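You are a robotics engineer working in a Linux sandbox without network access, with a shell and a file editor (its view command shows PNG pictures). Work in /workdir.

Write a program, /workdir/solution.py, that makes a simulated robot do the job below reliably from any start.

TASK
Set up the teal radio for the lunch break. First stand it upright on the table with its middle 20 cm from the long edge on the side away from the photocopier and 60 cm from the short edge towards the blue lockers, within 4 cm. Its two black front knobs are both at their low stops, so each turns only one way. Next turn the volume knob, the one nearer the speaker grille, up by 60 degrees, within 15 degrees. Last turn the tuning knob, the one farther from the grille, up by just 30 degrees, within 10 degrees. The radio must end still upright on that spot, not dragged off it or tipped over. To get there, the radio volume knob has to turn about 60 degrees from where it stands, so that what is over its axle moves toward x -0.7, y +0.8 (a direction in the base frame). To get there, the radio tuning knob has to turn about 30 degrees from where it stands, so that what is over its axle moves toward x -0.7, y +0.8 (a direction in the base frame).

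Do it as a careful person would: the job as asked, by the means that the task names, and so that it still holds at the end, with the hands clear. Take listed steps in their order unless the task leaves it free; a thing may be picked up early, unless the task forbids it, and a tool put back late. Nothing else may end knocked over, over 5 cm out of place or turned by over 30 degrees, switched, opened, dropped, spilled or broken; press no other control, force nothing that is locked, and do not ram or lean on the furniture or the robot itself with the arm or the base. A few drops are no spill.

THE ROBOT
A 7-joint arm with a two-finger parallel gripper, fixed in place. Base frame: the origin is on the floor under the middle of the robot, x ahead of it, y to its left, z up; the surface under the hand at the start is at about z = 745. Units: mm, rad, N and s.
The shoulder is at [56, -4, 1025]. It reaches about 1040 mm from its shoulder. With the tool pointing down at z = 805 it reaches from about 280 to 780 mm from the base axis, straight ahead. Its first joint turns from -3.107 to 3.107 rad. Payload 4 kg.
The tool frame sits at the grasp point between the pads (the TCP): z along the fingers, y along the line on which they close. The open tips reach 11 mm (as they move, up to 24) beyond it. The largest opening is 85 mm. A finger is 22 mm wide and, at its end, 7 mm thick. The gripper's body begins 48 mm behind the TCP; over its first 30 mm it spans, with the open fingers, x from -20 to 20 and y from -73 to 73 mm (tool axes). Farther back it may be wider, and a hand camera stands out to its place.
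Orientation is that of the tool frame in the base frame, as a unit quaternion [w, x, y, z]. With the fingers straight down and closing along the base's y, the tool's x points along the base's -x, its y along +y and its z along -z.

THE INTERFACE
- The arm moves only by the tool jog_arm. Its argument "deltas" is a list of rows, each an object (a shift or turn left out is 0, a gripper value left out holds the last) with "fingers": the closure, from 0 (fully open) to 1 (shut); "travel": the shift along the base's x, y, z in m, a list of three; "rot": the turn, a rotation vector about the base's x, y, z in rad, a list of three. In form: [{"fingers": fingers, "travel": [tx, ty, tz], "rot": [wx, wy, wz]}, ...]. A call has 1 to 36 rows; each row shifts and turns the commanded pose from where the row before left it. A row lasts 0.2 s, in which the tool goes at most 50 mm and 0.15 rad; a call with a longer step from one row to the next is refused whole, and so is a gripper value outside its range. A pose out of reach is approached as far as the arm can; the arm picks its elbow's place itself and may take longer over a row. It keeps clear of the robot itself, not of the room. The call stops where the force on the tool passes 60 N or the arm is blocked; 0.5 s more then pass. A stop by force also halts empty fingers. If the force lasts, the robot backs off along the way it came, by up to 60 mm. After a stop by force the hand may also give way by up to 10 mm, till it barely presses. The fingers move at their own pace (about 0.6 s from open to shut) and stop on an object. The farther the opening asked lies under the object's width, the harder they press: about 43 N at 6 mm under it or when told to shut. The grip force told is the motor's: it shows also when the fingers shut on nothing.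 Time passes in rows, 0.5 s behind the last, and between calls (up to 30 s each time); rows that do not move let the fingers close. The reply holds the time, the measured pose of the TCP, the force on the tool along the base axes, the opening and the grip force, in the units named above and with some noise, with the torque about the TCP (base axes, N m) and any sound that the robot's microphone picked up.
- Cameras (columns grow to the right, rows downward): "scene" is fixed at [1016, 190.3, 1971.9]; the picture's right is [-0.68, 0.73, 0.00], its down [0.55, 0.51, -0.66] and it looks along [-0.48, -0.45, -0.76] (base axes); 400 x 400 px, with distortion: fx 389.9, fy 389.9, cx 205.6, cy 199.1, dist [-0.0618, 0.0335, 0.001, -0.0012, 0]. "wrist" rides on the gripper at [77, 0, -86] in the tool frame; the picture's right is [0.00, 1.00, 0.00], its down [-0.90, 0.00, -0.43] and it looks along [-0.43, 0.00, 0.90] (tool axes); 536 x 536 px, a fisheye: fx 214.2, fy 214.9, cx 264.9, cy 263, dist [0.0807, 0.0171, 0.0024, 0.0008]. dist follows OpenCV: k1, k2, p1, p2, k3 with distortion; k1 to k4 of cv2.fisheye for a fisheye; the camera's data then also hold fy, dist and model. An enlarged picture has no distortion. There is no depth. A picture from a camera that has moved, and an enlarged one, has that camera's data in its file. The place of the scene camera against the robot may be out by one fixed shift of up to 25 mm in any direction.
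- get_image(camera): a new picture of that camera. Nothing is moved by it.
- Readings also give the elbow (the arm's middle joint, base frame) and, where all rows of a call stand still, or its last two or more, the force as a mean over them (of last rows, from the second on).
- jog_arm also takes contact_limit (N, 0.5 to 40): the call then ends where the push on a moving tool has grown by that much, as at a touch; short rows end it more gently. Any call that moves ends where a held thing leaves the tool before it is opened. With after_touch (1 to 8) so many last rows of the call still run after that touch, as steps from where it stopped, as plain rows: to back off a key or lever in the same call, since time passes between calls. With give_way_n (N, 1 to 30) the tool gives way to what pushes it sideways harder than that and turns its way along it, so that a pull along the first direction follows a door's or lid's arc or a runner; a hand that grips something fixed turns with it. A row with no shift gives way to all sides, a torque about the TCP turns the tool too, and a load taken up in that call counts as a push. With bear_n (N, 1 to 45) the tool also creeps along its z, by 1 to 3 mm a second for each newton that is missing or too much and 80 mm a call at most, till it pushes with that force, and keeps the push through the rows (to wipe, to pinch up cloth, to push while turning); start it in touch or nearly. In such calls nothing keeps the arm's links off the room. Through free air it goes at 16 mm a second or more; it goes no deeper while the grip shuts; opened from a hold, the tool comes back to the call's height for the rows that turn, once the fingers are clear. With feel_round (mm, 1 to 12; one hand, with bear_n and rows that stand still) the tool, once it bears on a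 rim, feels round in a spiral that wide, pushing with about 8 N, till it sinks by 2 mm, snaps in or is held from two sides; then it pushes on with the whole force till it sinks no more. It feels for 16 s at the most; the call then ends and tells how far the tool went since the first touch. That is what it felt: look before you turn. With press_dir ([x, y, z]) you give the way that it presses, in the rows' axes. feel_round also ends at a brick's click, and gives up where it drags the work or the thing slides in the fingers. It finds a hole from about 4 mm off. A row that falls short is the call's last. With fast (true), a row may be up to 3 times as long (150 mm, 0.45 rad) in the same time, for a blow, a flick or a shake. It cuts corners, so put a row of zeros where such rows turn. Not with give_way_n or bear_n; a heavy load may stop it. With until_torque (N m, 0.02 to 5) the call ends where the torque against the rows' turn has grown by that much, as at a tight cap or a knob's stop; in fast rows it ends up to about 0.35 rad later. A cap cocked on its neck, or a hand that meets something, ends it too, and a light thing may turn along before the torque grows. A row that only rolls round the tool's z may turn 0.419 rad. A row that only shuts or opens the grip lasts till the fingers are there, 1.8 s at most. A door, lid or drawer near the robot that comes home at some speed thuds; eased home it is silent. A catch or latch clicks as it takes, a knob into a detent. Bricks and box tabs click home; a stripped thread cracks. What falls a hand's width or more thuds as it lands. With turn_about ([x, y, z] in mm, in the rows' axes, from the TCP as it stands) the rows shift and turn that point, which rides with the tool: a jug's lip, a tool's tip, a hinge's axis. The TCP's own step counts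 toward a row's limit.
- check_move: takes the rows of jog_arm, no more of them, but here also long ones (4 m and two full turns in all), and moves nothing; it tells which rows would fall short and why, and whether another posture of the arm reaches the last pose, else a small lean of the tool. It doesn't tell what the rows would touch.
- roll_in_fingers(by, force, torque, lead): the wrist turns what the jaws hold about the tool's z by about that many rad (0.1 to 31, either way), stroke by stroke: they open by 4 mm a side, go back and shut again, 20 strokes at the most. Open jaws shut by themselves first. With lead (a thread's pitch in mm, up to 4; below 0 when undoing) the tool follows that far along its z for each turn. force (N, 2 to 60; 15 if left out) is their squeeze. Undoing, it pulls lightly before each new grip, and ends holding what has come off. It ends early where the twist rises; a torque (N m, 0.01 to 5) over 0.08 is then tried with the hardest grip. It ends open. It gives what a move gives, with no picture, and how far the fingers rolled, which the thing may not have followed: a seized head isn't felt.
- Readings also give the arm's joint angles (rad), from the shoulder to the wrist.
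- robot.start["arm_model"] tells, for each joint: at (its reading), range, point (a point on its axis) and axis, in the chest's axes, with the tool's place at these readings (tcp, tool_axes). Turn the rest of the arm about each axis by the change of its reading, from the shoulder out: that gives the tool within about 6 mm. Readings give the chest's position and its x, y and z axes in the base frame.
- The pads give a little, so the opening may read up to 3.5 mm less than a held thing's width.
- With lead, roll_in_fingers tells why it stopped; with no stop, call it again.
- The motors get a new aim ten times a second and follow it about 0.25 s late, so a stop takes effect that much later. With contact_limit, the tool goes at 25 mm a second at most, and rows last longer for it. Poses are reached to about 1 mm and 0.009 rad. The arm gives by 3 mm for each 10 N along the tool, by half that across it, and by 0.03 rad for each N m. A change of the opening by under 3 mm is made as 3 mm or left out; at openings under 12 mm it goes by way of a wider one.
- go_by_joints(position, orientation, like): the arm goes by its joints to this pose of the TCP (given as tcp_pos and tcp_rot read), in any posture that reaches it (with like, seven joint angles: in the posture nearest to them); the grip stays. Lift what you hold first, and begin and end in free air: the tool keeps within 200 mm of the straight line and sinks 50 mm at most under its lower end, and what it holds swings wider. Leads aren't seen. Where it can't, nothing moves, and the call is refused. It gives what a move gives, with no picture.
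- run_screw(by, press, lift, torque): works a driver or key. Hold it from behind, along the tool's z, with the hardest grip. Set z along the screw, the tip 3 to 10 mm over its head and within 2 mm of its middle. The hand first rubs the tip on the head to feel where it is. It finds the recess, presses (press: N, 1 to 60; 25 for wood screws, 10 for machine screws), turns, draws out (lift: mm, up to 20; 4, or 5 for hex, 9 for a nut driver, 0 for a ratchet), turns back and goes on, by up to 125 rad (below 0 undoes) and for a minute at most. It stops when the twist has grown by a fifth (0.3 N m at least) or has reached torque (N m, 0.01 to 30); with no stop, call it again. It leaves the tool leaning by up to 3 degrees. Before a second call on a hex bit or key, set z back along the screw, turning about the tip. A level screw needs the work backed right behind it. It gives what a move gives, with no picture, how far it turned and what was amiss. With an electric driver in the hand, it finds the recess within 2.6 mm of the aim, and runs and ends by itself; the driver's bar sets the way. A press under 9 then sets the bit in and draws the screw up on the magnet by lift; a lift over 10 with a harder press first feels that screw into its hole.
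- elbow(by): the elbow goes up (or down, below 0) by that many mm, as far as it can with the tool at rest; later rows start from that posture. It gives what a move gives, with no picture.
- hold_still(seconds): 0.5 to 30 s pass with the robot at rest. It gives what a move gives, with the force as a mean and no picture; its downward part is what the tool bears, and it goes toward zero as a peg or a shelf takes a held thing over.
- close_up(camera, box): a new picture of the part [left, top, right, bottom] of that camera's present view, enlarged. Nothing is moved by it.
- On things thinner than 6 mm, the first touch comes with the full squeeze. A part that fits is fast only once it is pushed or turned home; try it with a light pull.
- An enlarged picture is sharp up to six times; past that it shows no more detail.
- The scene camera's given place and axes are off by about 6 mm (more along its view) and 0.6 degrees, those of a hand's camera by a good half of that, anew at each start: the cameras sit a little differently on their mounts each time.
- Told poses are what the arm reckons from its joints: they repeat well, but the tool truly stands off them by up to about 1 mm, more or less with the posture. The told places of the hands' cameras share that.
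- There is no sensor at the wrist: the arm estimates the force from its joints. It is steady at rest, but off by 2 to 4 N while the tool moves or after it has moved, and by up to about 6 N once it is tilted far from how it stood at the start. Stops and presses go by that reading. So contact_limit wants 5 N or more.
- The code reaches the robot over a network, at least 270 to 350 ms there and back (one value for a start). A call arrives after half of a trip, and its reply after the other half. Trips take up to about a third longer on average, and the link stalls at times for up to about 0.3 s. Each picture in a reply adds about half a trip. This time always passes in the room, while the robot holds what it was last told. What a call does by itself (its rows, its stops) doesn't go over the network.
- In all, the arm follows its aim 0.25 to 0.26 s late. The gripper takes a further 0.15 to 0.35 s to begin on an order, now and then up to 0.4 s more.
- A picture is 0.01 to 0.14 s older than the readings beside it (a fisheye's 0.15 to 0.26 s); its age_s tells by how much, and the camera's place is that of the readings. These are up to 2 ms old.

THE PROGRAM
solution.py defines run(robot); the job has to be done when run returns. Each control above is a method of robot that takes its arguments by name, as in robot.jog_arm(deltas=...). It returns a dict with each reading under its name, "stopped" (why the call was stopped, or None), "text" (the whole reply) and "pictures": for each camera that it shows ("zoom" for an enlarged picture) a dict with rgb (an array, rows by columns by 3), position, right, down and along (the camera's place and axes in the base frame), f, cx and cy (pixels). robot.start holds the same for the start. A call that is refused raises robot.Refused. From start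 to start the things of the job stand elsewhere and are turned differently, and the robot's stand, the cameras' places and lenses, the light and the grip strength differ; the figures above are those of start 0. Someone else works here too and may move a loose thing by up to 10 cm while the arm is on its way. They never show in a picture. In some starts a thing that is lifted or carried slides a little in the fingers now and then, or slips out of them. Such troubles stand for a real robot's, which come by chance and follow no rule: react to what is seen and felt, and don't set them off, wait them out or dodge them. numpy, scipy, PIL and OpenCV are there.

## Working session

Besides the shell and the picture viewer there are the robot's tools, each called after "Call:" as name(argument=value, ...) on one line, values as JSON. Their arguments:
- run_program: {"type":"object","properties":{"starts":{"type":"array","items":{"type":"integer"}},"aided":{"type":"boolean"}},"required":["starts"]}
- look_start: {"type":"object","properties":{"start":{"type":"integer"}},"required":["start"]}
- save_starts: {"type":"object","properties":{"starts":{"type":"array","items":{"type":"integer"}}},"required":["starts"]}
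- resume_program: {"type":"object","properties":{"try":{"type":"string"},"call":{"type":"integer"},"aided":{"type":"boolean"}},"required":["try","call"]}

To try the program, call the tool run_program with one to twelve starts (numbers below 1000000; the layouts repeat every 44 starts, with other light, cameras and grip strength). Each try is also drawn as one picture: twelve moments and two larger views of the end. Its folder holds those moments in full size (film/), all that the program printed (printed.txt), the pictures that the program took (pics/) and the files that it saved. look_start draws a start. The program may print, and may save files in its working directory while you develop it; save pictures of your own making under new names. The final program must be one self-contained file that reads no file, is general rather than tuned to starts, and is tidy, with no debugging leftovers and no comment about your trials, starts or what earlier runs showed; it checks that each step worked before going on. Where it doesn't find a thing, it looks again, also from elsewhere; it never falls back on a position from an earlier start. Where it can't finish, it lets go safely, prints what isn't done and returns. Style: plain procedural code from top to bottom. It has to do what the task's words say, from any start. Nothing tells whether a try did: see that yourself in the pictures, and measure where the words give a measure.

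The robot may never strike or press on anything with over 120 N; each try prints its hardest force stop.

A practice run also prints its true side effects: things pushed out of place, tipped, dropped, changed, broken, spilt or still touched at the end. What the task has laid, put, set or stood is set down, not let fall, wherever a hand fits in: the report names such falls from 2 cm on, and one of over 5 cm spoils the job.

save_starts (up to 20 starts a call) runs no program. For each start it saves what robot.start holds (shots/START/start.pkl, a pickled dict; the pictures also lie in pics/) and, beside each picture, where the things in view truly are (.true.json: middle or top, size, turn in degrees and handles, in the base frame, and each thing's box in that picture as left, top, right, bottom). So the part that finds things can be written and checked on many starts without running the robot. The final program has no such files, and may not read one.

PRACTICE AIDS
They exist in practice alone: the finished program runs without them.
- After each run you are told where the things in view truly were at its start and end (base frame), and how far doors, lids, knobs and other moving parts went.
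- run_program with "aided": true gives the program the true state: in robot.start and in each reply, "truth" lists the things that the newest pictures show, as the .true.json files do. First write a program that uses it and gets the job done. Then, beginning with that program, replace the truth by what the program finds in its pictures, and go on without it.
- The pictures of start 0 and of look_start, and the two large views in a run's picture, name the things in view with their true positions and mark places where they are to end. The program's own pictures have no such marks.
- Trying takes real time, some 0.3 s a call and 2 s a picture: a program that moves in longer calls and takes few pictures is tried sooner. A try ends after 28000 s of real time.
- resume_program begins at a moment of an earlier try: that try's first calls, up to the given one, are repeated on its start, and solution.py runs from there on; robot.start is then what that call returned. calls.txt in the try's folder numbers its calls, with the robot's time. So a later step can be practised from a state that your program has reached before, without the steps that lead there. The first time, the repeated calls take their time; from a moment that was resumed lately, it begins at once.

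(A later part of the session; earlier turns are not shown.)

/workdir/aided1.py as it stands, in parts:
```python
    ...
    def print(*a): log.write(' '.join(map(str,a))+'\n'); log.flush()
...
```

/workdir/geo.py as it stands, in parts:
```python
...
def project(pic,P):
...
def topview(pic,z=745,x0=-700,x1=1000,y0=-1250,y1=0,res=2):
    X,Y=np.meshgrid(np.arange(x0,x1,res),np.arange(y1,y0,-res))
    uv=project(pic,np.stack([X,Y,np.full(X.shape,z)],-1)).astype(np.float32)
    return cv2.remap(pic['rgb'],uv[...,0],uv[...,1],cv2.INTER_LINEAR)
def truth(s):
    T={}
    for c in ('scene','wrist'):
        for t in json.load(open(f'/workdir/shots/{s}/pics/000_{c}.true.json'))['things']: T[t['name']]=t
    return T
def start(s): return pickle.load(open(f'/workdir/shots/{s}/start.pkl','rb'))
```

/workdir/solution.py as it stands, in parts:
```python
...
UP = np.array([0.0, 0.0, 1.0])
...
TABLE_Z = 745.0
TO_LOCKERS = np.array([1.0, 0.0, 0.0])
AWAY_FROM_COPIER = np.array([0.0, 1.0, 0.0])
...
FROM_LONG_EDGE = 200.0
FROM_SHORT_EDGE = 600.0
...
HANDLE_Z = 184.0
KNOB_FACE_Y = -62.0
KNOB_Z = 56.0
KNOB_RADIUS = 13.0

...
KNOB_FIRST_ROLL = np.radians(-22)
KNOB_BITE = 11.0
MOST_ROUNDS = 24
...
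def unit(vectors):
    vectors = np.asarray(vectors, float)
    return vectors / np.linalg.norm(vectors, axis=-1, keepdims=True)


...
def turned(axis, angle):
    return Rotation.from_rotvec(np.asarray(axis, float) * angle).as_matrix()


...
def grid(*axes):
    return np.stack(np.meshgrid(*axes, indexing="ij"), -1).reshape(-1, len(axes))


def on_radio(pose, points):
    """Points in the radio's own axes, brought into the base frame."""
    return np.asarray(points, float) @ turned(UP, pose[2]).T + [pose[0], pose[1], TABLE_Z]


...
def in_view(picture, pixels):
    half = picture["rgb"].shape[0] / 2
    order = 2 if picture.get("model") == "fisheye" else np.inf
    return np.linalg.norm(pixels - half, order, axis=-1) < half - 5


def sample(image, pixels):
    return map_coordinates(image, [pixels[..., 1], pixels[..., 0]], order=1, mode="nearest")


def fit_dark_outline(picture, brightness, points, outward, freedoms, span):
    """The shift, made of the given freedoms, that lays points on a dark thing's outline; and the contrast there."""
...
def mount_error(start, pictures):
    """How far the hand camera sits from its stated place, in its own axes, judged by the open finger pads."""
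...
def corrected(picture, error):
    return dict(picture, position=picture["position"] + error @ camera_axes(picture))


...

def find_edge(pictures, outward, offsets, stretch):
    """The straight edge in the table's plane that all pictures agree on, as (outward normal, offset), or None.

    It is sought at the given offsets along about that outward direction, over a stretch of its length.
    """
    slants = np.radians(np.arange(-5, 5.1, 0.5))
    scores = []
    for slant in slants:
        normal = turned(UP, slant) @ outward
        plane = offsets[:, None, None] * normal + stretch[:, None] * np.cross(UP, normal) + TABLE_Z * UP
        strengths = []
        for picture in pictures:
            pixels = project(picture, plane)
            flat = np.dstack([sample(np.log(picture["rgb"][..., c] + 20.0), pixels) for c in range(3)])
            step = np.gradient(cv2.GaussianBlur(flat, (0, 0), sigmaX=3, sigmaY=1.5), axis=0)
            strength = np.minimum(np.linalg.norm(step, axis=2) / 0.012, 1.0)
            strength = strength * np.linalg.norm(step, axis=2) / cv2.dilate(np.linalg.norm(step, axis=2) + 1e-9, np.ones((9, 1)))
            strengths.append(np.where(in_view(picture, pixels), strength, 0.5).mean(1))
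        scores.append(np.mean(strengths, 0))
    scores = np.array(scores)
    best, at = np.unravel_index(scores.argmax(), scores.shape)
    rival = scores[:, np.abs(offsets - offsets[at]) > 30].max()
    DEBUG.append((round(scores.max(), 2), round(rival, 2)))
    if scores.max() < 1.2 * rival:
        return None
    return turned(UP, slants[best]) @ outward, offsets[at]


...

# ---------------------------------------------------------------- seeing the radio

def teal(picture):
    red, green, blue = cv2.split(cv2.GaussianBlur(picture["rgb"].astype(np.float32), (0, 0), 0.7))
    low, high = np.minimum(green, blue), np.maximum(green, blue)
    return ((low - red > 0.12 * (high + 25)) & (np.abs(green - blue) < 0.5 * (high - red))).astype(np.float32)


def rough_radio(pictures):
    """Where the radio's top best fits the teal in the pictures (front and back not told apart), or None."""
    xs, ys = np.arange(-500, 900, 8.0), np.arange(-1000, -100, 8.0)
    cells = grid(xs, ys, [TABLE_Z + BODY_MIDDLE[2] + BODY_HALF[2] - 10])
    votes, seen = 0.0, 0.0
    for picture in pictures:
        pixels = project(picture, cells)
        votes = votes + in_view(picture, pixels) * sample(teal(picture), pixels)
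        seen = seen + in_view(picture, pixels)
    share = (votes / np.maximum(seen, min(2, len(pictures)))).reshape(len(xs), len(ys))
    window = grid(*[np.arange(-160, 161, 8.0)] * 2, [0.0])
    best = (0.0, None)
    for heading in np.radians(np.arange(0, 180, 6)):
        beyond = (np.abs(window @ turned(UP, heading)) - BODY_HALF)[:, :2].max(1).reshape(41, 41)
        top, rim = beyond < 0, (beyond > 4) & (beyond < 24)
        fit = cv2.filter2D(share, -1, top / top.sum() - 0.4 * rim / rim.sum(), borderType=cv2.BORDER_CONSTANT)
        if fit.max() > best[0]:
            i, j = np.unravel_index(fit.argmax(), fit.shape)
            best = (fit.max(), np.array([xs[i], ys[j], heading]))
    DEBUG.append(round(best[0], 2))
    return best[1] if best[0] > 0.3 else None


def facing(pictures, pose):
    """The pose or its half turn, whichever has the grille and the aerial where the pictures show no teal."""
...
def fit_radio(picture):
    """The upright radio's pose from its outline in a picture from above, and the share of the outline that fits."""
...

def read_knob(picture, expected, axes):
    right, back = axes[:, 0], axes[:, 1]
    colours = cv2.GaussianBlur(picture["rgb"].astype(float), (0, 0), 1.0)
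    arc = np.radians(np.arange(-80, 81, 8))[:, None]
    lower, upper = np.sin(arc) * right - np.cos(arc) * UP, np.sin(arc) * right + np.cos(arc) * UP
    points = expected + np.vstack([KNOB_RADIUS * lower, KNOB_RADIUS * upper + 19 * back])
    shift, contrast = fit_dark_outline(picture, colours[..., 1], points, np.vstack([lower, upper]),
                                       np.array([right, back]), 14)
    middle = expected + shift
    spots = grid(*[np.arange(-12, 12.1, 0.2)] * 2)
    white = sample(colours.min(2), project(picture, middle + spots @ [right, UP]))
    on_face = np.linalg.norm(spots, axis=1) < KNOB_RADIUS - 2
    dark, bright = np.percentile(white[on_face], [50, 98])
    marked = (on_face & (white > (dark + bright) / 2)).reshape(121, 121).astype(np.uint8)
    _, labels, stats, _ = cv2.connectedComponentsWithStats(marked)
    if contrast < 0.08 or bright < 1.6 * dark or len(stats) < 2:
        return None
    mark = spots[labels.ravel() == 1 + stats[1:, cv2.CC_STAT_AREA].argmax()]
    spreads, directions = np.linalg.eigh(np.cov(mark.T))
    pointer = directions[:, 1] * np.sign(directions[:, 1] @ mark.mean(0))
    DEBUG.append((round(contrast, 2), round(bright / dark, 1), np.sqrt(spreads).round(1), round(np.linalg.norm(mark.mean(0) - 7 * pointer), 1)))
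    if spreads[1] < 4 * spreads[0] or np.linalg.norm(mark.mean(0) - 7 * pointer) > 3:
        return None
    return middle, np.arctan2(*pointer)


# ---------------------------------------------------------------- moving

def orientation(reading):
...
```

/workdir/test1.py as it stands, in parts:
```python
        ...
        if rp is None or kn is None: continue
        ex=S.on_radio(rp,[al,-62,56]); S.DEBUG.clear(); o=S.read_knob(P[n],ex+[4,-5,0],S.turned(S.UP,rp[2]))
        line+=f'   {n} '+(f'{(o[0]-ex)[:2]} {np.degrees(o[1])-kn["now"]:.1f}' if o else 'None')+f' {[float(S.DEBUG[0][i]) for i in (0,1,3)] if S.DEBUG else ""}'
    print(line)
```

View /workdir/m1.png

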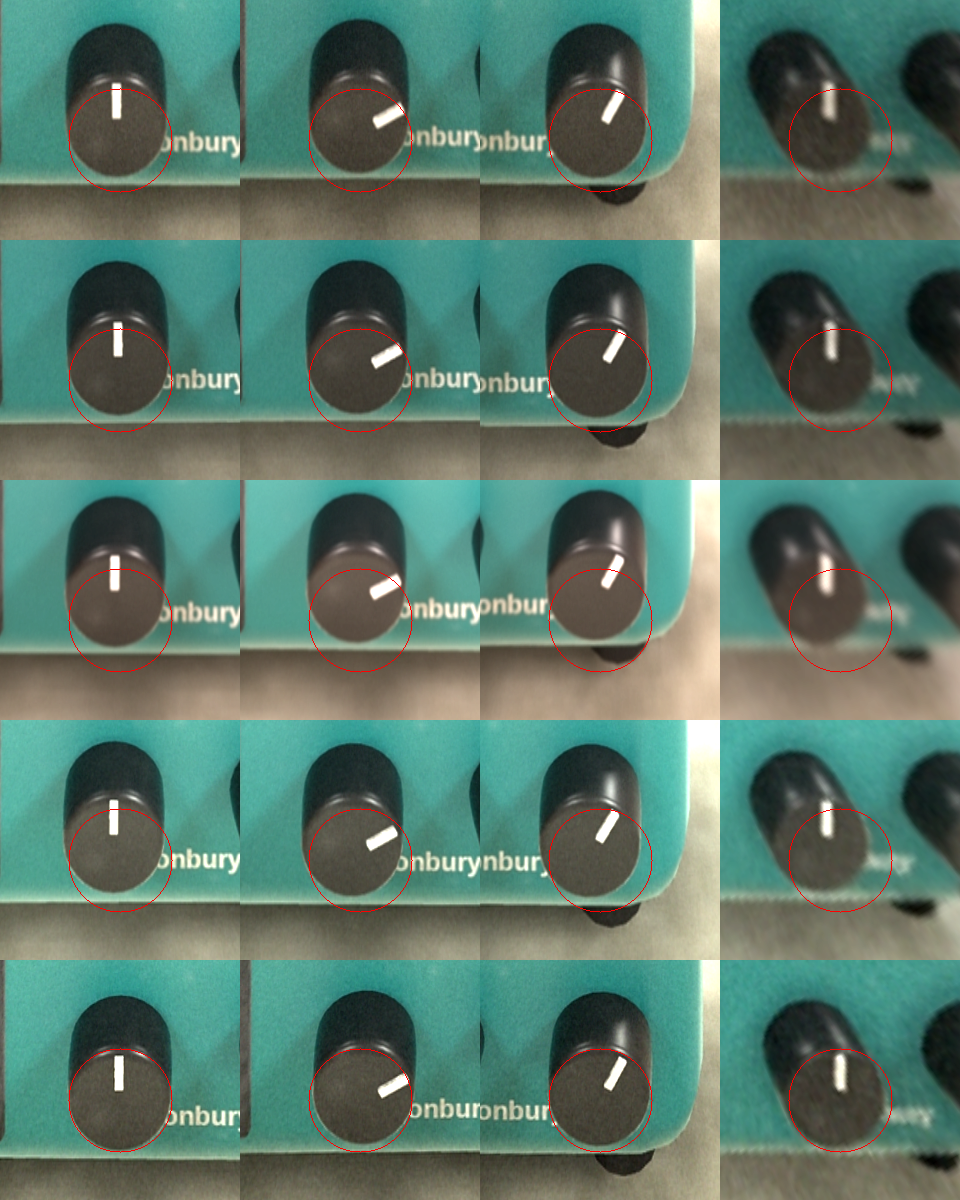

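```bash
cd /workdir && python - <<'EOF'
import pickle,numpy as np
import solution as S
np.set_printoptions(precision=1,suppress=True,linewidth=200)
k=pickle.load(open('runs/008_start1/keep.pkl','rb'))
print(list(k))
for t in k['vol0z']['truth']:
    if 'radio' in t['name']: print(t)
T={t['name']:t for t in k['vol0z']['truth']}; r=T['radio']; rp=np.array([*r['centre'][:2],np.radians(r['yaw'])])
for n in k:
    if n[:3] in('vol','tun','sid'):
        p=k[n]; print(n,(p['position']-S.on_radio(rp,[0,0,0]))@S.turned(S.UP,rp[2]),p['f'],p['rgb'].shape)
EOF
cat aided1.py | sed -n 1,200p
```

```text
['start_scene', 'start_wrist', 'a', 'b', 'c', 'over0', 'low0', 'held0', 'heldb0', 'after0', 'side', 'vol0', 'vol0z', 'vol1', 'vol2', 'vol3', 'vol4z', 'tun0', 'tun0z', 'tun1', 'tun2', 'tun3', 'tun4z']
{'name': 'radio', 'centre': [153.0, -498.0, 841.0], 'size': [260.0, 86.0, 192.0], 'yaw': -90.0, 'tilt': 0, 'foot_top_z': [745.0, 937.0], 'handles': [[153.0, -498.0, 929.0]]}
{'name': 'radio volume knob', 'centre': [101.0, -549.0, 801.0], 'handles': [[100.0, -549.0, 801.0]], 'moves': 'turns', 'axis': [1.0, 0.0, 0.0], 'pivot': [110.0, -549.0, 801.0], 'now': 0.0, 'shut_open': [0.0, 270.0]}
{'name': 'radio tuning knob', 'centre': [101.0, -596.0, 801.0], 'handles': [[100.0, -596.0, 801.0]], 'moves': 'turns', 'axis': [1.0, 0.0, 0.0], 'pivot': [109.0, -596.0, 801.0], 'now': 0.0, 'shut_open': [0.0, 270.0]}
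side [  0.2 -71.9 390.5] 214.2 (536, 536, 3)
vol0 [  51.4 -206.6  215.1] 214.2 (536, 536, 3)
vol0z [  51.4 -206.6  215.2] 767.3 (536, 536, 3)
vol1 [  -7.7 -151.2  156. ] 214.2 (536, 536, 3)
vol2 [  -8.1 -116.9  155.2] 214.2 (536, 536, 3)
vol3 [ 107.5 -118.8  155.1] 214.2 (536, 536, 3)
vol4z [  51.3 -205.5  216.1] 767.3 (536, 536, 3)
tun0 [  97.1 -207.1  216.6] 214.2 (536, 536, 3)
tun0z [  97.1 -207.2  216.8] 767.3 (536, 536, 3)
tun1 [  66.4 -156.3  167.5] 214.2 (536, 536, 3)
tun2 [  65.8 -121.2  166.8] 214.2 (536, 536, 3)
tun3 [ 126.4 -122.   166.9] 214.2 (536, 536, 3)
tun4z [  97.3 -209.6  216.5] 767.3 (536, 536, 3)
import numpy as np, cv2, pickle
from scipy.spatial.transform import Rotation as Rot
UP=np.array([0,0,1.])
def rot_of(r):
    w,x,y,z=r['tcp_rot']; return Rot.from_quat([x,y,z,w]).as_matrix()
def quat_of(R):
    x,y,z,w=Rot.from_matrix(R).as_quat(); return [float(w),float(x),float(y),float(z)]
def frame(z,xh):
    z=np.array(z,float); z/=np.linalg.norm(z); x=np.array(xh,float); x-=z*(x@z); x/=np.linalg.norm(x)
    return np.column_stack([x,np.cross(z,x),z])
def down(a): return frame(-UP,[np.cos(a),np.sin(a),0])
def move(robot,r,p,R,step=40,turn=0.12,fingers=None,**kw):
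    d=np.array(p,float)-r['tcp_pos']; w=Rot.from_matrix(R@rot_of(r).T).as_rotvec()
    n=int(max(1,np.ceil(np.linalg.norm(d)/step),np.ceil(np.linalg.norm(w)/turn)))
    row={'travel':list(map(float,d/n/1000)),'rot':list(map(float,w/n))}
    if fingers is not None: row['fingers']=fingers
    while n>0:
        r=robot.jog_arm(deltas=[row]*min(n,36),**kw); n-=36
        if r['stopped']: break
    return r
def wrap(a): return (a+np.pi)%(2*np.pi)-np.pi
def azim(p): return np.arctan2(p[1],p[0]-60)
def follow(robot,r,poses,**kw):
    p0=np.array(r['tcp_pos']); R0=rot_of(r); rows=[]
    for p,R in poses:
        rows.append({'travel':list(map(float,(p-p0)/1000)),'rot':list(map(float,Rot.from_matrix(R@R0.T).as_rotvec()))}); p0,R0=p,R
    for i in range(0,len(rows),36):
        r=robot.jog_arm(deltas=rows[i:i+36],**kw)
        if r['stopped']: break
    return r
def yaw_now(r):
    R=rot_of(r); az=azim(r['tcp_pos']); a=np.arctan2(R[1,0],R[0,0]); q7=r['joint angles'][6]
    return az+q7+wrap(a-az-q7)
def godown(robot,r,p,a,step=40,turn=0.13,**kw):
    p0=np.array(r['tcp_pos']); p=np.array(p,float); a0=yaw_now(r)
    n=int(max(1,np.ceil(np.linalg.norm(p-p0)/step),np.ceil(abs(a-a0)/turn)))
    return follow(robot,r,[(p0+(p-p0)*i/n,down(a0+(a-a0)*i/n)) for i in range(1,n+1)],**kw)
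def run(robot):
    log=open('log.txt','w')
    def print(*a): log.write(' '.join(map(str,a))+'\n'); log.flush()
    r=robot.start; keep={}; T={}
    def upd(r):
        for t in r['truth']: T[t['name']]=t
    def snap(n,box=None,cam='wrist'):
        if box is None: z=robot.get_image(camera=cam); keep[n]=z['pictures'][cam]
        else: z=robot.close_up(camera=cam,box=box); keep[n]=z['pictures']['zoom']
        upd(z); keep[n]['truth']=z['truth']; keep[n]['tcp']=(z['tcp_pos'],z['tcp_rot']) if 'tcp_pos' in z else None
    def info(n): print(n,r['time_s'],r['tcp_pos'],r['joint angles'],r['stopped'],'F',r['ft_force'],r['wrist_torque'],r['opening'],r['grasp_force'],[l for l in r['text'].split('\n') if 'sound' in l or 'hear' in l])
    def radio():
        t=T['radio']; print('   radio',t['centre'],t['yaw'],t['tilt']); return np.array(t['centre']),np.radians(t['yaw'])
    upd(r); radio()
    for cam in ('scene','wrist'): keep['start_'+cam]=dict(r['pictures'][cam],truth=r['truth'])
    p=np.array(r['tcp_pos']); p[2]=1100
    r=move(robot,r,p,rot_of(r))
    r=godown(robot,r,[0,-420,1200],np.radians(-90)); snap('a'); radio()
    r=godown(robot,r,[250,-300,1200],np.radians(-90)); snap('b'); radio()
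    r=godown(robot,r,[400,-370,1180],np.radians(-90)); snap('c'); info('c'); radio()
    goal=np.array(T['lunch table']['top'])+[0,200,0]; gy=-np.pi/2
    for attempt in range(4):
        c,yaw=radio()
        if np.linalg.norm((c-goal)[:2])<15 and abs(wrap(yaw-gy))<0.15: break
        opts=[]; L=np.radians(160); L2=np.radians(180)
        for k in range(-3,4):
            a=yaw+k*np.pi
            if abs(a-azim(c))>L: continue
            for d in (wrap(gy-yaw),wrap(gy-yaw)-np.sign(wrap(gy-yaw))*2*np.pi):
                b=np.clip(a+d,azim(goal)-L2,azim(goal)+L2); opts.append((abs(a+d-b)*5+abs(d)+0.1*abs(a-azim(c)),a,b))
        _,a,b=min(opts)
        r=godown(robot,r,[c[0],c[1],1050],a); snap(f'over{attempt}'); info('over'); c,yaw2=radio(); d=wrap(yaw2-yaw); a+=d
        r=godown(robot,r,[c[0],c[1],975],a); snap(f'low{attempt}'); c,yaw3=radio(); a+=wrap(yaw3-yaw2)
        r=robot.jog_arm(deltas=[{'fingers':0.35}])
        r=godown(robot,r,[c[0],c[1],975],a)
        r=godown(robot,r,[c[0],c[1],934],a,step=10); info('at')
        r=robot.jog_arm(deltas=[{'fingers':1.0}]); info('grip')
        r=godown(robot,r,[c[0],c[1],952],a,step=5); info('lift'); snap(f'held{attempt}'); radio()
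        z=r['tcp_pos'][2]
        r=godown(robot,r,[min(c[0],goal[0]+170),goal[1],z],a,step=20); info('lane')
        if not r['stopped']:
            r=godown(robot,r,[goal[0],goal[1],z],b,step=20,turn=0.1); info('goal'); snap(f'heldb{attempt}'); radio()
        if not r['stopped']:
            p=np.array(r['tcp_pos']); p[2]=930
            r=move(robot,r,p,rot_of(r),step=4,contact_limit=10); info('down')
        r=robot.jog_arm(deltas=[{'fingers':0.3}]); info('open')
        p=np.array(r['tcp_pos']); p[2]=1050
        r=move(robot,r,p,rot_of(r),fingers=0.3); r=robot.jog_arm(deltas=[{'fingers':0.0}]); snap(f'after{attempt}')
    c,yaw=radio(); ax=np.array([-np.sin(yaw),np.cos(yaw),0]); u=np.cross(ax,UP)
    r=godown(robot,r,c*[1,1,0]-ax*150+UP*1050,np.arctan2(ax[1],ax[0])); snap('side'); info('side')
    e=np.radians(25); zt=ax*np.cos(e)-UP*np.sin(e); R=frame(zt,UP)
    for name,off,ang in (('radio volume knob',52,60),('radio tuning knob',99,30)):
        c,yaw=radio()
        k=c*[1,1,0]-ax*43+u*off+UP*801
        r=move(robot,r,k-zt*130,R); info('look'); snap(name[6:9]+'0'); snap(name[6:9]+'0z',[198,180,338,320])
        k=np.array(T[name]['pivot'])
        Q=lambda s: Rot.from_rotvec(ax*np.radians(s)).as_matrix()@R
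        s0=-ang/2
        tip=k-ax*8
        r=move(robot,r,tip-Q(s0)[:,2]*23-ax*35,Q(s0),fingers=0.55); info('pre'); snap(name[6:9]+'1')
        r=move(robot,r,tip-Q(s0)[:,2]*23,Q(s0),step=7); info('on'); snap(name[6:9]+'2')
        r=robot.jog_arm(deltas=[{'fingers':0.74}]); info('grip')
        n=int(ang/5)
        r=follow(robot,r,[(tip-Q(s0+ang*i/n)[:,2]*23,Q(s0+ang*i/n)) for i in range(1,n+1)]); info('turned'); snap(name[6:9]+'3'); print(T[name]['now'])
        r=robot.jog_arm(deltas=[{'fingers':0.55}]); info('open')
        r=move(robot,r,np.array(r['tcp_pos'])-ax*40,rot_of(r),step=10)
        r=move(robot,r,k-zt*130,R,fingers=0); snap(name[6:9]+'4z',[198,180,338,320]); print(T[name]['now'])
    r=move(robot,r,np.array(r['tcp_pos'])+UP*150,rot_of(r))
    pickle.dump(keep,open('keep.pkl','wb'))
```

```bash
cd /workdir && cat > dbgk2.py <<'EOF'
import solution as S, numpy as np, pickle, glob, re, cv2
from geo import start
from scipy.optimize import minimize
np.set_printoptions(precision=1,suppress=True,linewidth=200)
def tr(pic):
    T={t['name']:t for t in pic['truth']}; r=T.get('radio'); return T,(None if r is None else np.array([*r['centre'][:2],np.radians(r['yaw'])]))
for f in sorted(glob.glob('runs/008_*/keep.pkl')):
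    k=pickle.load(open(f,'rb')); s=int(re.search(r'start(\d+)',f)[1]); st=start(s)
    e=S.mount_error(st,[k[n] for n in 'abc']); P={n:S.corrected(p,e) for n,p in k.items()}
    line=f'{s} {e}'
    for n,name,al in (('vol0z','volume',52),('tun0z','tuning',99),('vol1','volume',52),('tun1','tuning',99)):
        Tn,rp=tr(k[n]); pic=P[n]
        if rp is None: rp=tr(k['vol0z'])[1]
        ex=S.on_radio(rp,[al,-61,56]); ax=S.turned(S.UP,rp[2]); right,back=ax[:,0],ax[:,1]
        rgb=cv2.GaussianBlur(pic['rgb'].astype(float),(0,0),1.5 if n[-1]=='z' else 0.5)
        img=rgb[...,1]
        t=pic['position']-ex; t=S.unit(t-back*(t@back)); sd=np.cross(t,back)
        arc=np.radians(np.arange(-88,89,8))[:,None]
        lo=np.sin(arc)*sd-np.cos(arc)*t; up=np.sin(arc)*sd+np.cos(arc)*t
        def cost(p):
            c=ex+p[0]*right+p[1]*S.UP
            pts=c+np.vstack([p[2]*lo,p[2]*up+p[3]*back]); out=np.vstack([lo,up])
            o=S.sample(img,S.project(pic,pts+0.7*out)); i=S.sample(img,S.project(pic,pts-0.7*out))
            return -((o-i)/(o+i+1)).mean()
        G=S.grid(np.arange(-3,3.1,1),np.arange(-2,8.1,1),[12.3],[13,15,17.]); p0=G[np.argmin([cost(g) for g in G])]
        r=minimize(cost,p0,method='Nelder-Mead',options=dict(initial_simplex=np.vstack([p0,p0+0.6*np.eye(4)])))
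        line+=f' | {r.x} {-r.fun:.2f}'
    print(line)
EOF
python dbgk2.py
```

```text
1 [-3.3 -3.8  5.7] | [-0.9  2.9 12.7 13.8] 0.30 | [-1.   3.8 12.6 13.6] 0.30 | [-4.1  3.4 12.2 12.9] 0.25 | [-2.5  4.8 12.2 12.7] 0.25
10 [-3.  -1.1 -9.9] | [-0.5  3.4 12.7 13.7] 0.32 | [-0.9  3.1 12.7 13.8] 0.32 | [-3.7  3.5 12.5 12.6] 0.27 | [-2.7  4.5 12.4 12.7] 0.26
18 [ 2.  -4.   7.2] | [-1.4  5.2 12.6 13.3] 0.30 | [-1.7  5.5 12.5 13.3] 0.29 | [-4.8  5.4 12.  12.5] 0.23 | [-3.7  6.5 11.9 12.5] 0.23
2 [1.5 0.6 2.8] | [-1.8  4.  12.7 13.3] 0.31 | [-2.2  2.9 12.8 13.4] 0.30 | [-4.8  3.7 12.2 12.9] 0.26 | [-3.5  3.9 12.3 13. ] 0.26
28 [5.3 1.  8.5] | [-0.3 -0.  13.1 13.5] 0.31 | [ 0.4  1.7 12.7 13.9] 0.32 | [-1.  -0.1 12.7 14. ] 0.29 | [-0.8  3.1 12.6 12.3] 0.29
3 [-1.   2.3  2.2] | [-2.   5.6 12.6 13.3] 0.32 | [-2.2  4.  12.7 13.5] 0.33 | [-5.6  5.4 12.2 12.3] 0.26 | [-3.6  4.7 12.3 12.8] 0.24
37 [-3.3 -3.4  2.5] | [ 1.5  1.5 12.9 13.6] 0.32 | [ 1.5  2.2 12.8 13.8] 0.31 | [-0.5  2.2 12.6 13. ] 0.27 | [ 0.2  3.3 12.5 12.6] 0.26
40 [ 0.2 -1.9  5.2] | [-1.5  2.3 12.8 13.4] 0.31 | [-1.9  2.8 12.7 13.5] 0.31 | [-4.   2.5 12.3 13.1] 0.26 | [-3.1  3.3 12.3 13. ] 0.25
41 [5.8 0.7 7.2] | [ 2.1  2.6 12.7 13.5] 0.31 | [ 1.7  1.7 12.7 13.7] 0.30 | [-0.1  3.9 12.4 12.3] 0.25 | [ 0.9  3.3 12.3 13.1] 0.25
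5 [ 0.7 -1.1  0.6] | [ 1.1 -1.4 13.  13.6] 0.31 | [ 0.5 -2.1 12.9 13.8] 0.30 | [-0.1 -0.1 12.6 13.2] 0.27 | [-0.1 -0.4 12.6 13. ] 0.25
```

```bash
cd /workdir && cat > dbge.py <<'EOF'
import solution as S, numpy as np, pickle, glob, re, cv2
from geo import start, topview
from PIL import Image
rows=[]
for f in sorted(glob.glob('runs/008_*/keep.pkl'))[:3]:
    k=pickle.load(open(f,'rb')); s=int(re.search(r'start(\d+)',f)[1]); st=start(s)
    e=S.mount_error(st,[k[n] for n in 'abc']); P={n:S.corrected(p,e) for n,p in k.items()}
    rows.append(np.hstack([topview(P[n],x0=0,x1=1200,y0=-1100,y1=-100,res=3) for n in 'abc']))
Image.fromarray(np.vstack(rows)).save('m1.png')
EOF
python dbge.py
```

```text
(no output)
```

View /workdir/m1.png

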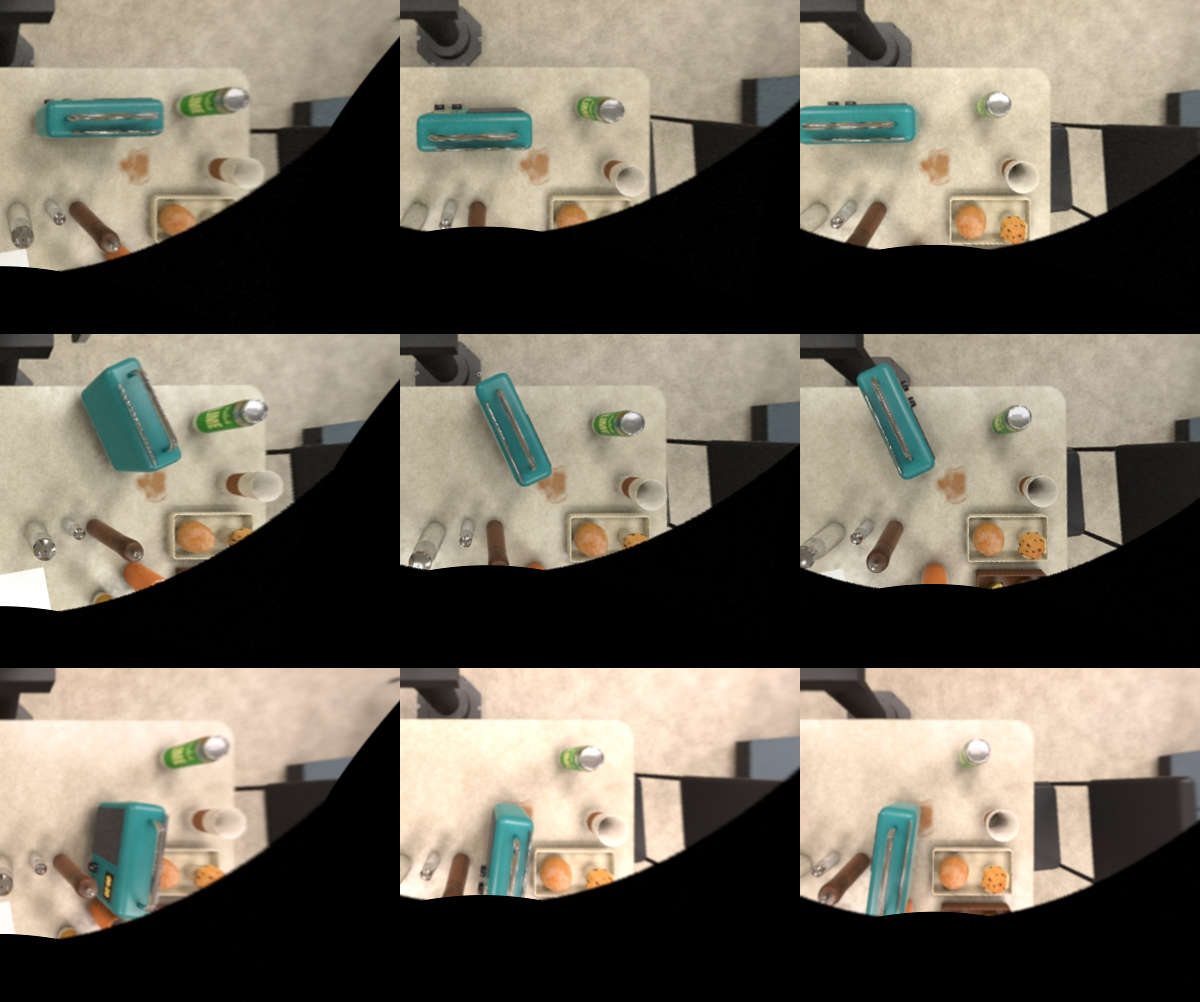

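```bash
cd /workdir && cat > dbge2.py <<'EOF'
import solution as S, numpy as np, pickle, glob, re, cv2
from solution import *
from geo import start, truth
np.set_printoptions(precision=2,suppress=True,linewidth=200)
def scores(pictures,outward,offsets,stretch,sat,mode):
    slants = np.radians(np.arange(-4, 4.1, 0.5)); sc=[]
    logs=[np.log(p['rgb']+20.0) for p in pictures]
    for slant in slants:
        normal = turned(UP, slant) @ outward
        plane = offsets[:, None, None] * normal + stretch[:, None] * np.cross(UP, normal) + TABLE_Z * UP
        st=[]
        for picture,lg in zip(pictures,logs):
            pixels = project(picture, plane)
            flat = np.dstack([sample(lg[..., c], pixels) for c in range(3)])
            step = np.linalg.norm(np.gradient(cv2.GaussianBlur(flat, (0, 0), sigmaX=3, sigmaY=1.5), axis=0),axis=2)
            peak=cv2.dilate(step+1e-9,np.ones((11,1)))
            s=np.minimum(step/sat,1)*step/peak
            s=np.where(in_view(picture,pixels),s,np.nan)
            st.append(s)
        st=np.array(st)
        seen=np.isfinite(st).sum(0)
        if mode=='min': v=np.where(seen>=2,np.where(np.isfinite(st),st,9).min(0),0).mean(1)
        if mode=='geo': v=np.where(seen>=2,np.exp(np.nansum(np.log(st+.02),0)/np.maximum(seen,1)),0).mean(1)
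        if mode=='lmin': v=np.nan_to_num(st).mean(2).min(0)
        sc.append(v)
    sc=np.array(sc); b,at=np.unravel_index(sc.argmax(),sc.shape)
    far=np.abs(offsets-offsets[at])>30
    return turned(UP,slants[b])@outward,offsets[at],sc.max(),sc[:,far].max(),np.degrees(slants[b])
D=[]
for f in sorted(glob.glob('runs/008_*/keep.pkl')):
    k=pickle.load(open(f,'rb')); s=int(re.search(r'start(\d+)',f)[1]); st=start(s)
    e=S.mount_error(st,[k[n] for n in 'abc']); D.append((s,[S.corrected(k[n],e) for n in 'abc'],np.array(truth(s)['lunch table']['top']),np.array(truth(s)['radio']['centre'])))
for sat in (0.012,0.025):
  for mode in ('min','geo','lmin'):
    out=[]
    for s,pics,tb,r in D:
        n1,o1,a1,b1,s1=scores(pics,AWAY_FROM_COPIER,np.arange(r[1],-60,2.0),-r[0]+np.arange(-550,400,8.0),sat,mode)
        n2,o2,a2,b2,s2=scores(pics,TO_LOCKERS,r[0]+np.arange(0,800,2.0),o1-np.arange(60,400,8.0),sat,mode)
        g=np.linalg.solve([n1[:2],n2[:2]],[o1-200,o2-600])
        out.append([*(g-tb[:2]-[0,200]),a1,a1/b1,s1,a2,a2/b2,s2])
    out=np.array(out); print(sat,mode); print(out.min(0)); print(out.max(0))
EOF
python dbge2.py
```

```text
Traceback (most recent call last):
  File "/workdir/dbge2.py", line 32, in <module>
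    e=S.mount_error(st,[k[n] for n in 'abc']); D.append((s,[S.corrected(k[n],e) for n in 'abc'],np.array(truth(s)['lunch table']['top']),np.array(truth(s)['radio']['centre'])))
                                                                                                         ~~~~~~~~^^^^^^^^^^^^^^^
KeyError: 'lunch table'
```

```bash
cd /workdir && sed -i "s/np.array(truth(s)\['lunch table'\]\['top'\]),np.array(truth(s)\['radio'\]\['centre'\])/np.array([t for n in k for t in k[n]['truth'] if t['name']=='lunch table'][0]['top']),np.array([t for n in k for t in k[n]['truth'] if t['name']=='radio'][0]['centre'])/" dbge2.py && python dbge2.py
```

```text
0.012 min
[-403.42   -6.      0.54    1.47   -0.5     0.61    1.02    0.  ]
[7.   1.09 0.84 2.29 0.   0.84 1.78 4.  ]
0.012 geo
[-393.93   -6.      0.7     1.34   -0.5     0.75    1.01   -0.5 ]
[5.51 1.09 0.91 1.81 0.   0.94 1.34 3.5 ]
0.012 lmin
[-396.59   -6.      0.7     1.42   -0.5     0.69    1.     -2.5 ]
[7.   0.68 0.86 1.82 0.   0.87 1.31 3.5 ]
0.025 min
[-7.04 -6.    0.47  1.53 -0.5   0.54  1.02  0.  ]
[7.   1.09 0.83 2.86 0.   0.78 2.12 3.  ]
0.025 geo
[-5.9  -6.    0.63  1.4  -0.5   0.72  1.15 -0.5 ]
[5.51 1.09 0.9  2.25 0.   0.9  1.62 2.  ]
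0.025 lmin
[-300.84   -6.      0.63    1.54   -0.5     0.58    1.01   -3.5 ]
[8.57 1.09 0.84 2.18 0.   0.8  1.57 4.  ]
```

```bash
cd /workdir && python - <<'EOF'
import re
s=open('solution.py').read()
a=s.index('def find_edge('); b=s.index('# ---------------------------------------------------------------- seeing the radio')
s=s[:a]+'''def edge_evidence(pictures, normal, offsets, stretch):
    """From 0 to 1, how well the pictures agree on an edge in the table's plane, across and along a line."""
    plane = offsets[:, None, None] * normal + stretch[:, None] * np.cross(normal, UP) + TABLE_Z * UP
    total, views = 0.0, 0
    for picture in pictures:
        pixels = project(picture, plane)
        flat = np.log(np.dstack([sample(colour, pixels) for colour in cv2.split(picture["rgb"] + 20.0)]))
        step = np.linalg.norm(np.gradient(cv2.GaussianBlur(flat, (0, 0), sigmaX=3, sigmaY=1.5), axis=0), axis=2)
        strength = np.minimum(step / 0.025, 1.0) * step / cv2.dilate(step + 1e-9, np.ones((11, 1)))
        total = total + in_view(picture, pixels) * np.log(strength + 0.02)
        views = views + in_view(picture, pixels)
    return (views > 1) * np.exp(total / np.maximum(views, 1))


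def find_edge(pictures, outward, offsets, stretch):
    """The table's edge that faces about that way, as its outward normal and its offset, or None."""
    normals = [turned(UP, slant) @ outward for slant in np.radians(np.arange(-4, 4.1, 0.5))]
    middle = stretch.mean() * np.cross(outward, UP)
    scores = np.array([edge_evidence(pictures, normal, offsets + middle @ normal, stretch).mean(1)
                       for normal in normals])
    best, at = np.unravel_index(scores.argmax(), scores.shape)
    rival = scores[:, np.abs(offsets - offsets[at]) > 30].max()
    DEBUG.append((round(scores.max(), 2), round(scores.max() / rival, 2)))
    if scores.max() < max(0.35, 1.15 * rival):
        return None
    return normals[best], offsets[at] + middle @ normals[best]


DEBUG = []


def find_goal(pictures, radio):
    """The pose that the radio is to end in, its front away from the lockers, or None."""
    middle = on_radio(radio, [0, 0, 0])
    stretch = middle @ TO_LOCKERS + np.arange(-480, 900, 8.0)
    long_edge = find_edge(pictures, AWAY_FROM_COPIER, np.arange(middle @ AWAY_FROM_COPIER, -60, 2.0), stretch[:100])
    if long_edge is None:
        return None
    normal, offset = long_edge
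    presence = edge_evidence(pictures, normal, offset + np.arange(-16, 17, 2.0), stretch)[6:11].max(0)
    corner = stretch[np.cumsum(presence - 0.6 * np.median(presence[:100]) - 0.1).argmax()]
    DEBUG.append(corner)
    short_edge = find_edge(pictures, TO_LOCKERS, corner + np.arange(-80, 140, 2.0), np.arange(60, 400, 8.0) - offset)
    if short_edge is None:
        return None
    x, y = np.linalg.solve([normal[:2], short_edge[0][:2]], [offset - FROM_LONG_EDGE, short_edge[1] - FROM_SHORT_EDGE])
    return np.array([x, y, np.arctan2(-normal[1], -normal[0])])


'''+s[b:]
s=s.replace('''        votes = votes + in_view(picture, pixels) * sample(teal(picture), pixels)
        seen = seen + in_view(picture, pixels)
''','''        below = in_view(picture, pixels) & (unit(cells - picture["position"])[:, 2] < -0.5)
        votes = votes + below * sample(teal(picture), pixels)
        seen = seen + below
''')
s=s.replace('KNOB_FACE_Y = -62.0','KNOB_FACE_Y = -58.0\nKNOB_LENGTH = 13.5').replace('KNOB_RADIUS = 13.0','KNOB_RADIUS = 12.7').replace('KNOB_BITE = 11.0','KNOB_BITE = 7.0')
a=s.index('def read_knob('); b=s.index('# ---------------------------------------------------------------- moving')
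s=s[:a]+'''def read_knob(picture, expected, axes):
    right, back = axes[:, 0], axes[:, 1]
    colours = cv2.GaussianBlur(picture["rgb"].astype(float), (0, 0), 1.0)
    aside = unit(np.cross(picture["position"] - expected, back))
    arc = np.radians(np.arange(-88, 89, 8))[:, None]
    far_side = np.sin(arc) * aside + np.cos(arc) * np.cross(aside, back)
    points = expected + np.vstack([KNOB_RADIUS * far_side, KNOB_LENGTH * back - KNOB_RADIUS * far_side])
    shift, contrast = fit_dark_outline(picture, colours[..., 1], points, np.vstack([far_side, -far_side]),
                                       np.array([right, back]), 14)
    middle = expected + shift
    spots = grid(*[np.arange(-12, 12.1, 0.2)] * 2)
    white = sample(colours.min(2), project(picture, middle + spots @ [right, UP]))
    on_face = np.linalg.norm(spots, axis=1) < KNOB_RADIUS - 2
    dark, bright = np.percentile(white[on_face], [50, 98])
    marked = (on_face & (white > (dark + bright) / 2)).reshape(121, 121).astype(np.uint8)
    _, labels, stats, _ = cv2.connectedComponentsWithStats(marked)
    if contrast < 0.08 or bright < 1.6 * dark or len(stats) < 2:
        return None
    mark = spots[labels.ravel() == 1 + stats[1:, cv2.CC_STAT_AREA].argmax()]
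    spreads, directions = np.linalg.eigh(np.cov(mark.T))
    pointer = directions[:, 1] * np.sign(directions[:, 1] @ mark.mean(0))
    DEBUG.append((round(contrast, 2), round(bright / dark, 1), np.sqrt(spreads).round(1), round(np.linalg.norm(mark.mean(0) - 7 * pointer), 1), np.degrees(np.arctan2(*mark.mean(0)))))
    if spreads[1] < 4 * spreads[0] or np.linalg.norm(mark.mean(0) - 7 * pointer) > 3:
        return None
    return middle, np.arctan2(*pointer)


'''+s[b:]
open('solution.py','w').write(s)
t=open('test1.py').read().replace('[al,-62,56]','[al,-58,56]').replace('for i in (0,1,3)]','for i in (0,1,3)]+[round(float(S.DEBUG[0][4]-kn["now"]),1)]')
open('test1.py','w').write(t)
EOF
python test1.py
```

```text
1 rough [-1.  2. -1.] goal [-0.9  0.   0. ] [(0.73,), (0.3,), (0.95, 1.85), (716.0,), (0.7, 1.72)] 0.9
   over0 [-0.1  1.5  0. ] 1.00 0.74 0.14   low0 [0.5 1.3 0.6] 1.00 0.70 0.07   after0 [-0.8  0.2 -0.7] 1.00 0.68 0.14
   vol0z [-0.2  1. ] -0.5 [0.3, 4.2, 1.0, 1.1]   vol4z None [0.32, 4.1, 3.3, 23.9]   tun4z [-0.4  1.3] -1.3 [0.32, 4.4, 2.0, 15.4]   vol1 [0. 2.] -2.8 [0.22, 3.5, 2.6, 18.8]
10 rough [ 0. -1.  0.] goal [-2.3 -6.3  0.5] [(0.74,), (0.45,), (0.75, 1.85), (764.0,), (0.75, 1.58)] 0.9
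   over0 [ 2.  -0.1  0.3] 1.00 0.77 0.14   low0 [ 0.9 -0.9  1.2] 0.76 0.74 0.08   after0 [-1.4  0.4 -0. ] 1.00 0.69 0.14
   vol0z [0.2 0.5] -0.2 [0.3, 4.4, 1.3, -0.0]   vol4z None [0.31, 4.4, 3.1, 22.6]   tun4z [-0.2  1. ] -1.4 [0.31, 4.6, 2.1, 15.6]   vol1 [0.  1.5] -3.0 [0.23, 3.5, 2.4, 17.1]
18 rough [-4. 21. -5.] goal [ 1.8 -4.   0. ] [(0.68,), (0.03,), (0.93, 2.31), (660.0,), (0.88, 1.99)] 1.0
   over0 [ 0.5  1.2 -0.5] 1.00 0.72 0.17   low0 [-0.9  0.9  0.2] 0.70 0.61 0.07   after0 [-0.3  1.  -0.1] 1.00 0.63 0.12
   vol0z [1.8 1.5] 0.4 [0.3, 4.1, 1.3, -0.8]   vol4z None [0.29, 3.8, 3.1, 23.3]   tun4z [3.1 1.5] -1.2 [0.3, 4.0, 2.1, 16.3]   vol1 [1.8 1.8] -2.8 [0.2, 3.4, 2.6, 18.1]
2 rough [-1. -3. -2.] goal [ 2.  -1.5 -0.5] [(0.77,), (0.24,), (0.91, 2.13), (772.0,), (0.81, 1.99)] 0.7
   over0 [ 0.8  1.4 -0.2] 1.00 0.75 0.14   low0 [ 1.3  1.1 -0.1] 0.84 0.73 0.08   after0 [ 0.6  1.6 -0. ] 1.00 0.73 0.14
   vol0z [0.8 2. ] 0.1 [0.3, 3.9, 1.2, 2.1]   vol4z None [0.31, 4.0, 3.0, 22.4]   tun4z [-0.2  3. ] 0.0 [0.31, 4.2, 2.0, 16.1]   vol1 [0.5 2.5] -2.3 [0.22, 3.3, 2.4, 17.1]
28 rough [-5.  0.  0.] goal [ 0.  -3.  -0.5] [(0.84,), (0.12,), (0.93, 2.21), (732.0,), (0.88, 1.99)] 0.8Traceback (most recent call last):
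  File "/workdir/test1.py", line 16, in <module>
    S.DEBUG.clear(); p,sh=S.fit_radio(P[n]); p=S.facing([P[n]],p); line+=f'   {n} {err(p,tr(k[n])[1])} {sh:.2f} {S.DEBUG[0]:.2f} {S.DEBUG[1]:.2f}'
                                               ~~~~~~~~^^^^^^^^^^
  File "/workdir/solution.py", line 248, in facing
    choices = (pose, np.array([pose[0], pose[1], wrap(pose[2] + np.pi)]))
                               ~~~~^^^
TypeError: 'NoneType' object is not subscriptable
```

```bash
cd /workdir && python - <<'EOF'
s=open('solution.py').read()
s=s.replace('KNOB_FACE_Y = -58.0\nKNOB_LENGTH = 13.5','KNOB_FACE_Y = -61.0\nKNOB_CHAMFER = 2.7\nKNOB_LENGTH = 16.2').replace('KNOB_BITE = 7.0','KNOB_BITE = 10.0')
s=s.replace('''    points = expected + np.vstack([KNOB_RADIUS * far_side, KNOB_LENGTH * back - KNOB_RADIUS * far_side])
''','''    points = expected + np.vstack([KNOB_CHAMFER * back + KNOB_RADIUS * far_side,
                                   KNOB_LENGTH * back - KNOB_RADIUS * far_side])
''')
open('solution.py','w').write(s)
t=open('test1.py').read().replace('[al,-58,56]','[al,-61,56]').replace("p,sh=S.fit_radio(P[n]); p=S.facing([P[n]],p);","p,sh=S.fit_radio(P[n]); S.DEBUG.append(0) if p is None else 0; p=None if p is None else S.facing([P[n]],p);")
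open('test1.py','w').write(t)
EOF
python test1.py
python - <<'EOF'
import pickle,numpy as np,solution as S
from PIL import Image
k=pickle.load(open('/workdir/runs/008_start28/keep.pkl','rb'))
Image.fromarray(np.hstack([k['over0']['rgb'],np.dstack([S.teal(k['over0'])*255]*3).astype(np.uint8)])).save('/workdir/m1.png')
print([t for t in k['over0']['truth'] if t['name']=='radio'],k['over0']['position'])
EOF
```

```text
1 rough [-1.  2. -1.] goal [-0.9  0.   0. ] [(0.73,), (0.3,), (0.95, 1.85), (716.0,), (0.7, 1.72)] 0.8
   over0 [-0.1  1.5  0. ] 1.00 0.74 0.14   low0 [0.5 1.3 0.6] 1.00 0.70 0.07   after0 [-0.8  0.2 -0.7] 1.00 0.68 0.14
   vol0z [0.2 1. ] 0.8 [0.3, 4.0, 0.5, 0.4]   vol4z [0.8 0.6] -1.0 [0.32, 4.1, 0.7, 1.7]   tun4z [-0.1  1.3] -1.7 [0.32, 4.3, 0.7, 1.5]   vol1 None [0.22, 3.2, 0.8, 0.8]
10 rough [ 0. -1.  0.] goal [-2.3 -6.3  0.5] [(0.74,), (0.45,), (0.75, 1.85), (764.0,), (0.75, 1.58)] 0.6
   over0 [ 2.  -0.1  0.3] 1.00 0.77 0.14   low0 [ 0.9 -0.9  1.2] 0.76 0.74 0.08   after0 [-1.4  0.4 -0. ] 1.00 0.69 0.14
   vol0z [0.8 0.5] -0.4 [0.3, 4.4, 0.4, -0.2]   vol4z [1.  0.8] -1.2 [0.31, 4.4, 0.7, 2.1]   tun4z [0.2 1. ] -0.6 [0.31, 4.5, 0.7, 2.7]   vol1 [0.5 1.2] -2.5 [0.23, 3.4, 0.4, -0.3]
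18 rough [-4. 21. -5.] goal [ 1.8 -4.   0. ] [(0.68,), (0.03,), (0.93, 2.31), (660.0,), (0.88, 1.99)] 1.0
   over0 [ 0.5  1.2 -0.5] 1.00 0.72 0.17   low0 [-0.9  0.9  0.2] 0.70 0.61 0.07   after0 [-0.3  1.  -0.1] 1.00 0.63 0.12
   vol0z [2.2 1.5] 0.8 [0.3, 4.0, 0.4, 0.1]   vol4z [3.2 1.2] 0.2 [0.29, 3.9, 0.7, 3.7]   tun4z [3.4 1.5] -0.4 [0.29, 3.9, 0.7, 2.6]   vol1 None [0.2, 3.2, 0.5, 1.2]
2 rough [-1. -3. -2.] goal [ 2.  -1.5 -0.5] [(0.77,), (0.24,), (0.91, 2.13), (772.0,), (0.81, 1.99)] 0.6
   over0 [ 0.8  1.4 -0.2] 1.00 0.75 0.14   low0 [ 1.3  1.1 -0.1] 0.84 0.73 0.08   after0 [ 0.6  1.6 -0. ] 1.00 0.73 0.14
   vol0z [1.2 2. ] -0.5 [0.3, 3.8, 0.6, 2.1]   vol4z [0.2 2.2] -0.8 [0.31, 4.0, 0.7, 1.2]   tun4z [0.2 3. ] -0.1 [0.31, 4.1, 0.7, 3.3]   vol1 [0.8 2.5] -2.4 [0.22, 3.1, 0.8, 1.8]
28 rough [-5.  0.  0.] goal [ 0.  -3.  -0.5] [(0.84,), (0.12,), (0.93, 2.21), (732.0,), (0.88, 1.99)] 1.0
   over0 [-0.9 -1.3  0.3] 1.00 0.73 0.14   low0 [-1.9 -0.7  0.4] 0.82 0.71 0.09   after0 None 0.00 0.74 0.00
   vol0z [-2.8  0.2] 0.9 [0.31, 4.1, 0.6, -0.3]   vol4z [-1.4 -0.4] -1.3 [0.32, 4.0, 0.9, 1.6]   tun4z [-1.9  0.6] -0.6 [0.33, 4.2, 0.7, 1.7]   vol1 [-2.5  1. ] -1.4 [0.25, 3.4, 0.7, 1.1]
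3 rough [-1. -1.  0.] goal [ 1.2 -3.3 -0.5] [(0.79,), (0.1,), (0.82, 1.92), (772.0,), (0.77, 1.77)] 0.7
   over0 [ 0.4 -0.3  0.1] 1.00 0.79 0.14   low0 [-0.5 -0.2  0.2] 0.93 0.74 0.09   after0 None 0.00 0.79 0.00
   vol0z [2.8 2. ] 0.2 [0.3, 4.5, 0.5, 0.1]   vol4z [0.8 2. ] -1.0 [0.31, 4.6, 0.8, 2.7]   tun4z [1.8 3.2] -0.5 [0.32, 4.6, 0.7, 2.9]   vol1 [2.2 2.5] -3.5 [0.23, 3.3, 0.8, 1.7]
37 rough [ -3. -10.  -1.] goal [-6.5 -6.   0. ] [(0.78,), (0.05,), (0.76, 1.65), (668.0,), (0.72, 1.52)] 0.6
   over0 [ 0.2 -1.5  0. ] 1.00 0.78 0.13   low0 [-0.5 -1.5  0.1] 0.92 0.77 0.07   after0 None 0.00 0.78 0.00
   vol0z [-1.2 -1.5] -0.2 [0.32, 4.2, 0.5, 0.0]   vol4z [-1.2 -1.7] -2.5 [0.34, 4.0, 0.9, 1.1]   tun4z [-1.7 -1.9] -0.6 [0.31, 3.9, 0.7, 2.5]   vol1 None [0.24, 3.1, 1.1, 0.8]
40 rough [ 2. -6. -1.] goal [2. 0. 0.] [(0.84,), (0.16,), (0.74, 1.67), (676.0,), (0.9, 1.84)] 0.7
   over0 [ 0.9  2.8 -0.7] 1.00 0.79 0.13   low0 [ 0.9  2.9 -1.2] 0.98 0.76 0.07   after0 None 0.00 0.79 0.00
   vol0z [-0.5  1.5] -0.1 [0.32, 3.8, 0.5, 0.0]   vol4z [-0.5  1.8] 0.2 [0.33, 3.8, 0.6, 1.6]   tun4z [-0.8  1.5] 0.5 [0.32, 3.9, 0.6, 2.4]   vol1 None [0.23, 3.2, 0.6, 0.4]
41 rough [-5.  1. -2.] goal [ 6. -2.  0.] [(0.68,), (0.26,), (0.97, 2.36), (740.0,), (0.77, 1.75)] 1.0
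   over0 [ 0.7  0.8 -0.1] 1.00 0.73 0.14   low0 [-0.3 -0.3  0.2] 0.69 0.68 0.08   after0 [-1.3 -2.  -0.5] 1.00 0.73 0.15
   vol0z [-0.2 -2. ] 0.3 [0.32, 4.2, 0.6, 0.8]   vol4z [-0.8 -2. ] -1.0 [0.34, 4.1, 0.8, 2.1]   tun4z [-0.2 -1.5] -1.0 [0.32, 4.1, 0.7, 1.5]   vol1 None [0.23, 3.6, 0.8, 1.9]
5 rough [-1.  3. -2.] goal [-6.2 -4.   0. ] [(0.75,), (0.31,), (0.77, 1.94), (668.0,), (0.76, 1.44)] 0.7
   over0 [ 0.7 -0.9  1. ] 1.00 0.75 0.11   low0 [ 1.8 -0.8  1.4] 0.72 0.67 0.07   after0 [ 0.1 -1.5  0.6] 1.00 0.74 0.14
   vol0z [-4. -1.] 0.4 [0.36, 3.9, 0.6, 1.0]   vol4z [-4.5 -0.5] -2.7 [0.37, 3.9, 0.9, 1.4]   tun4z [-4.5 -0.5] -1.6 [0.35, 3.9, 0.8, 0.9]   vol1 None [0.23, 3.3, 0.7, -0.7]
[{'name': 'radio', 'centre': [353.0, -560.0, 841.0], 'size': [260.0, 86.0, 192.0], 'yaw': -102.0, 'tilt': 0, 'foot_top_z': [745.0, 937.0], 'handles': [[353.0, -560.0, 929.0]]}] [ 334.7 -634.7 1135.3]
```

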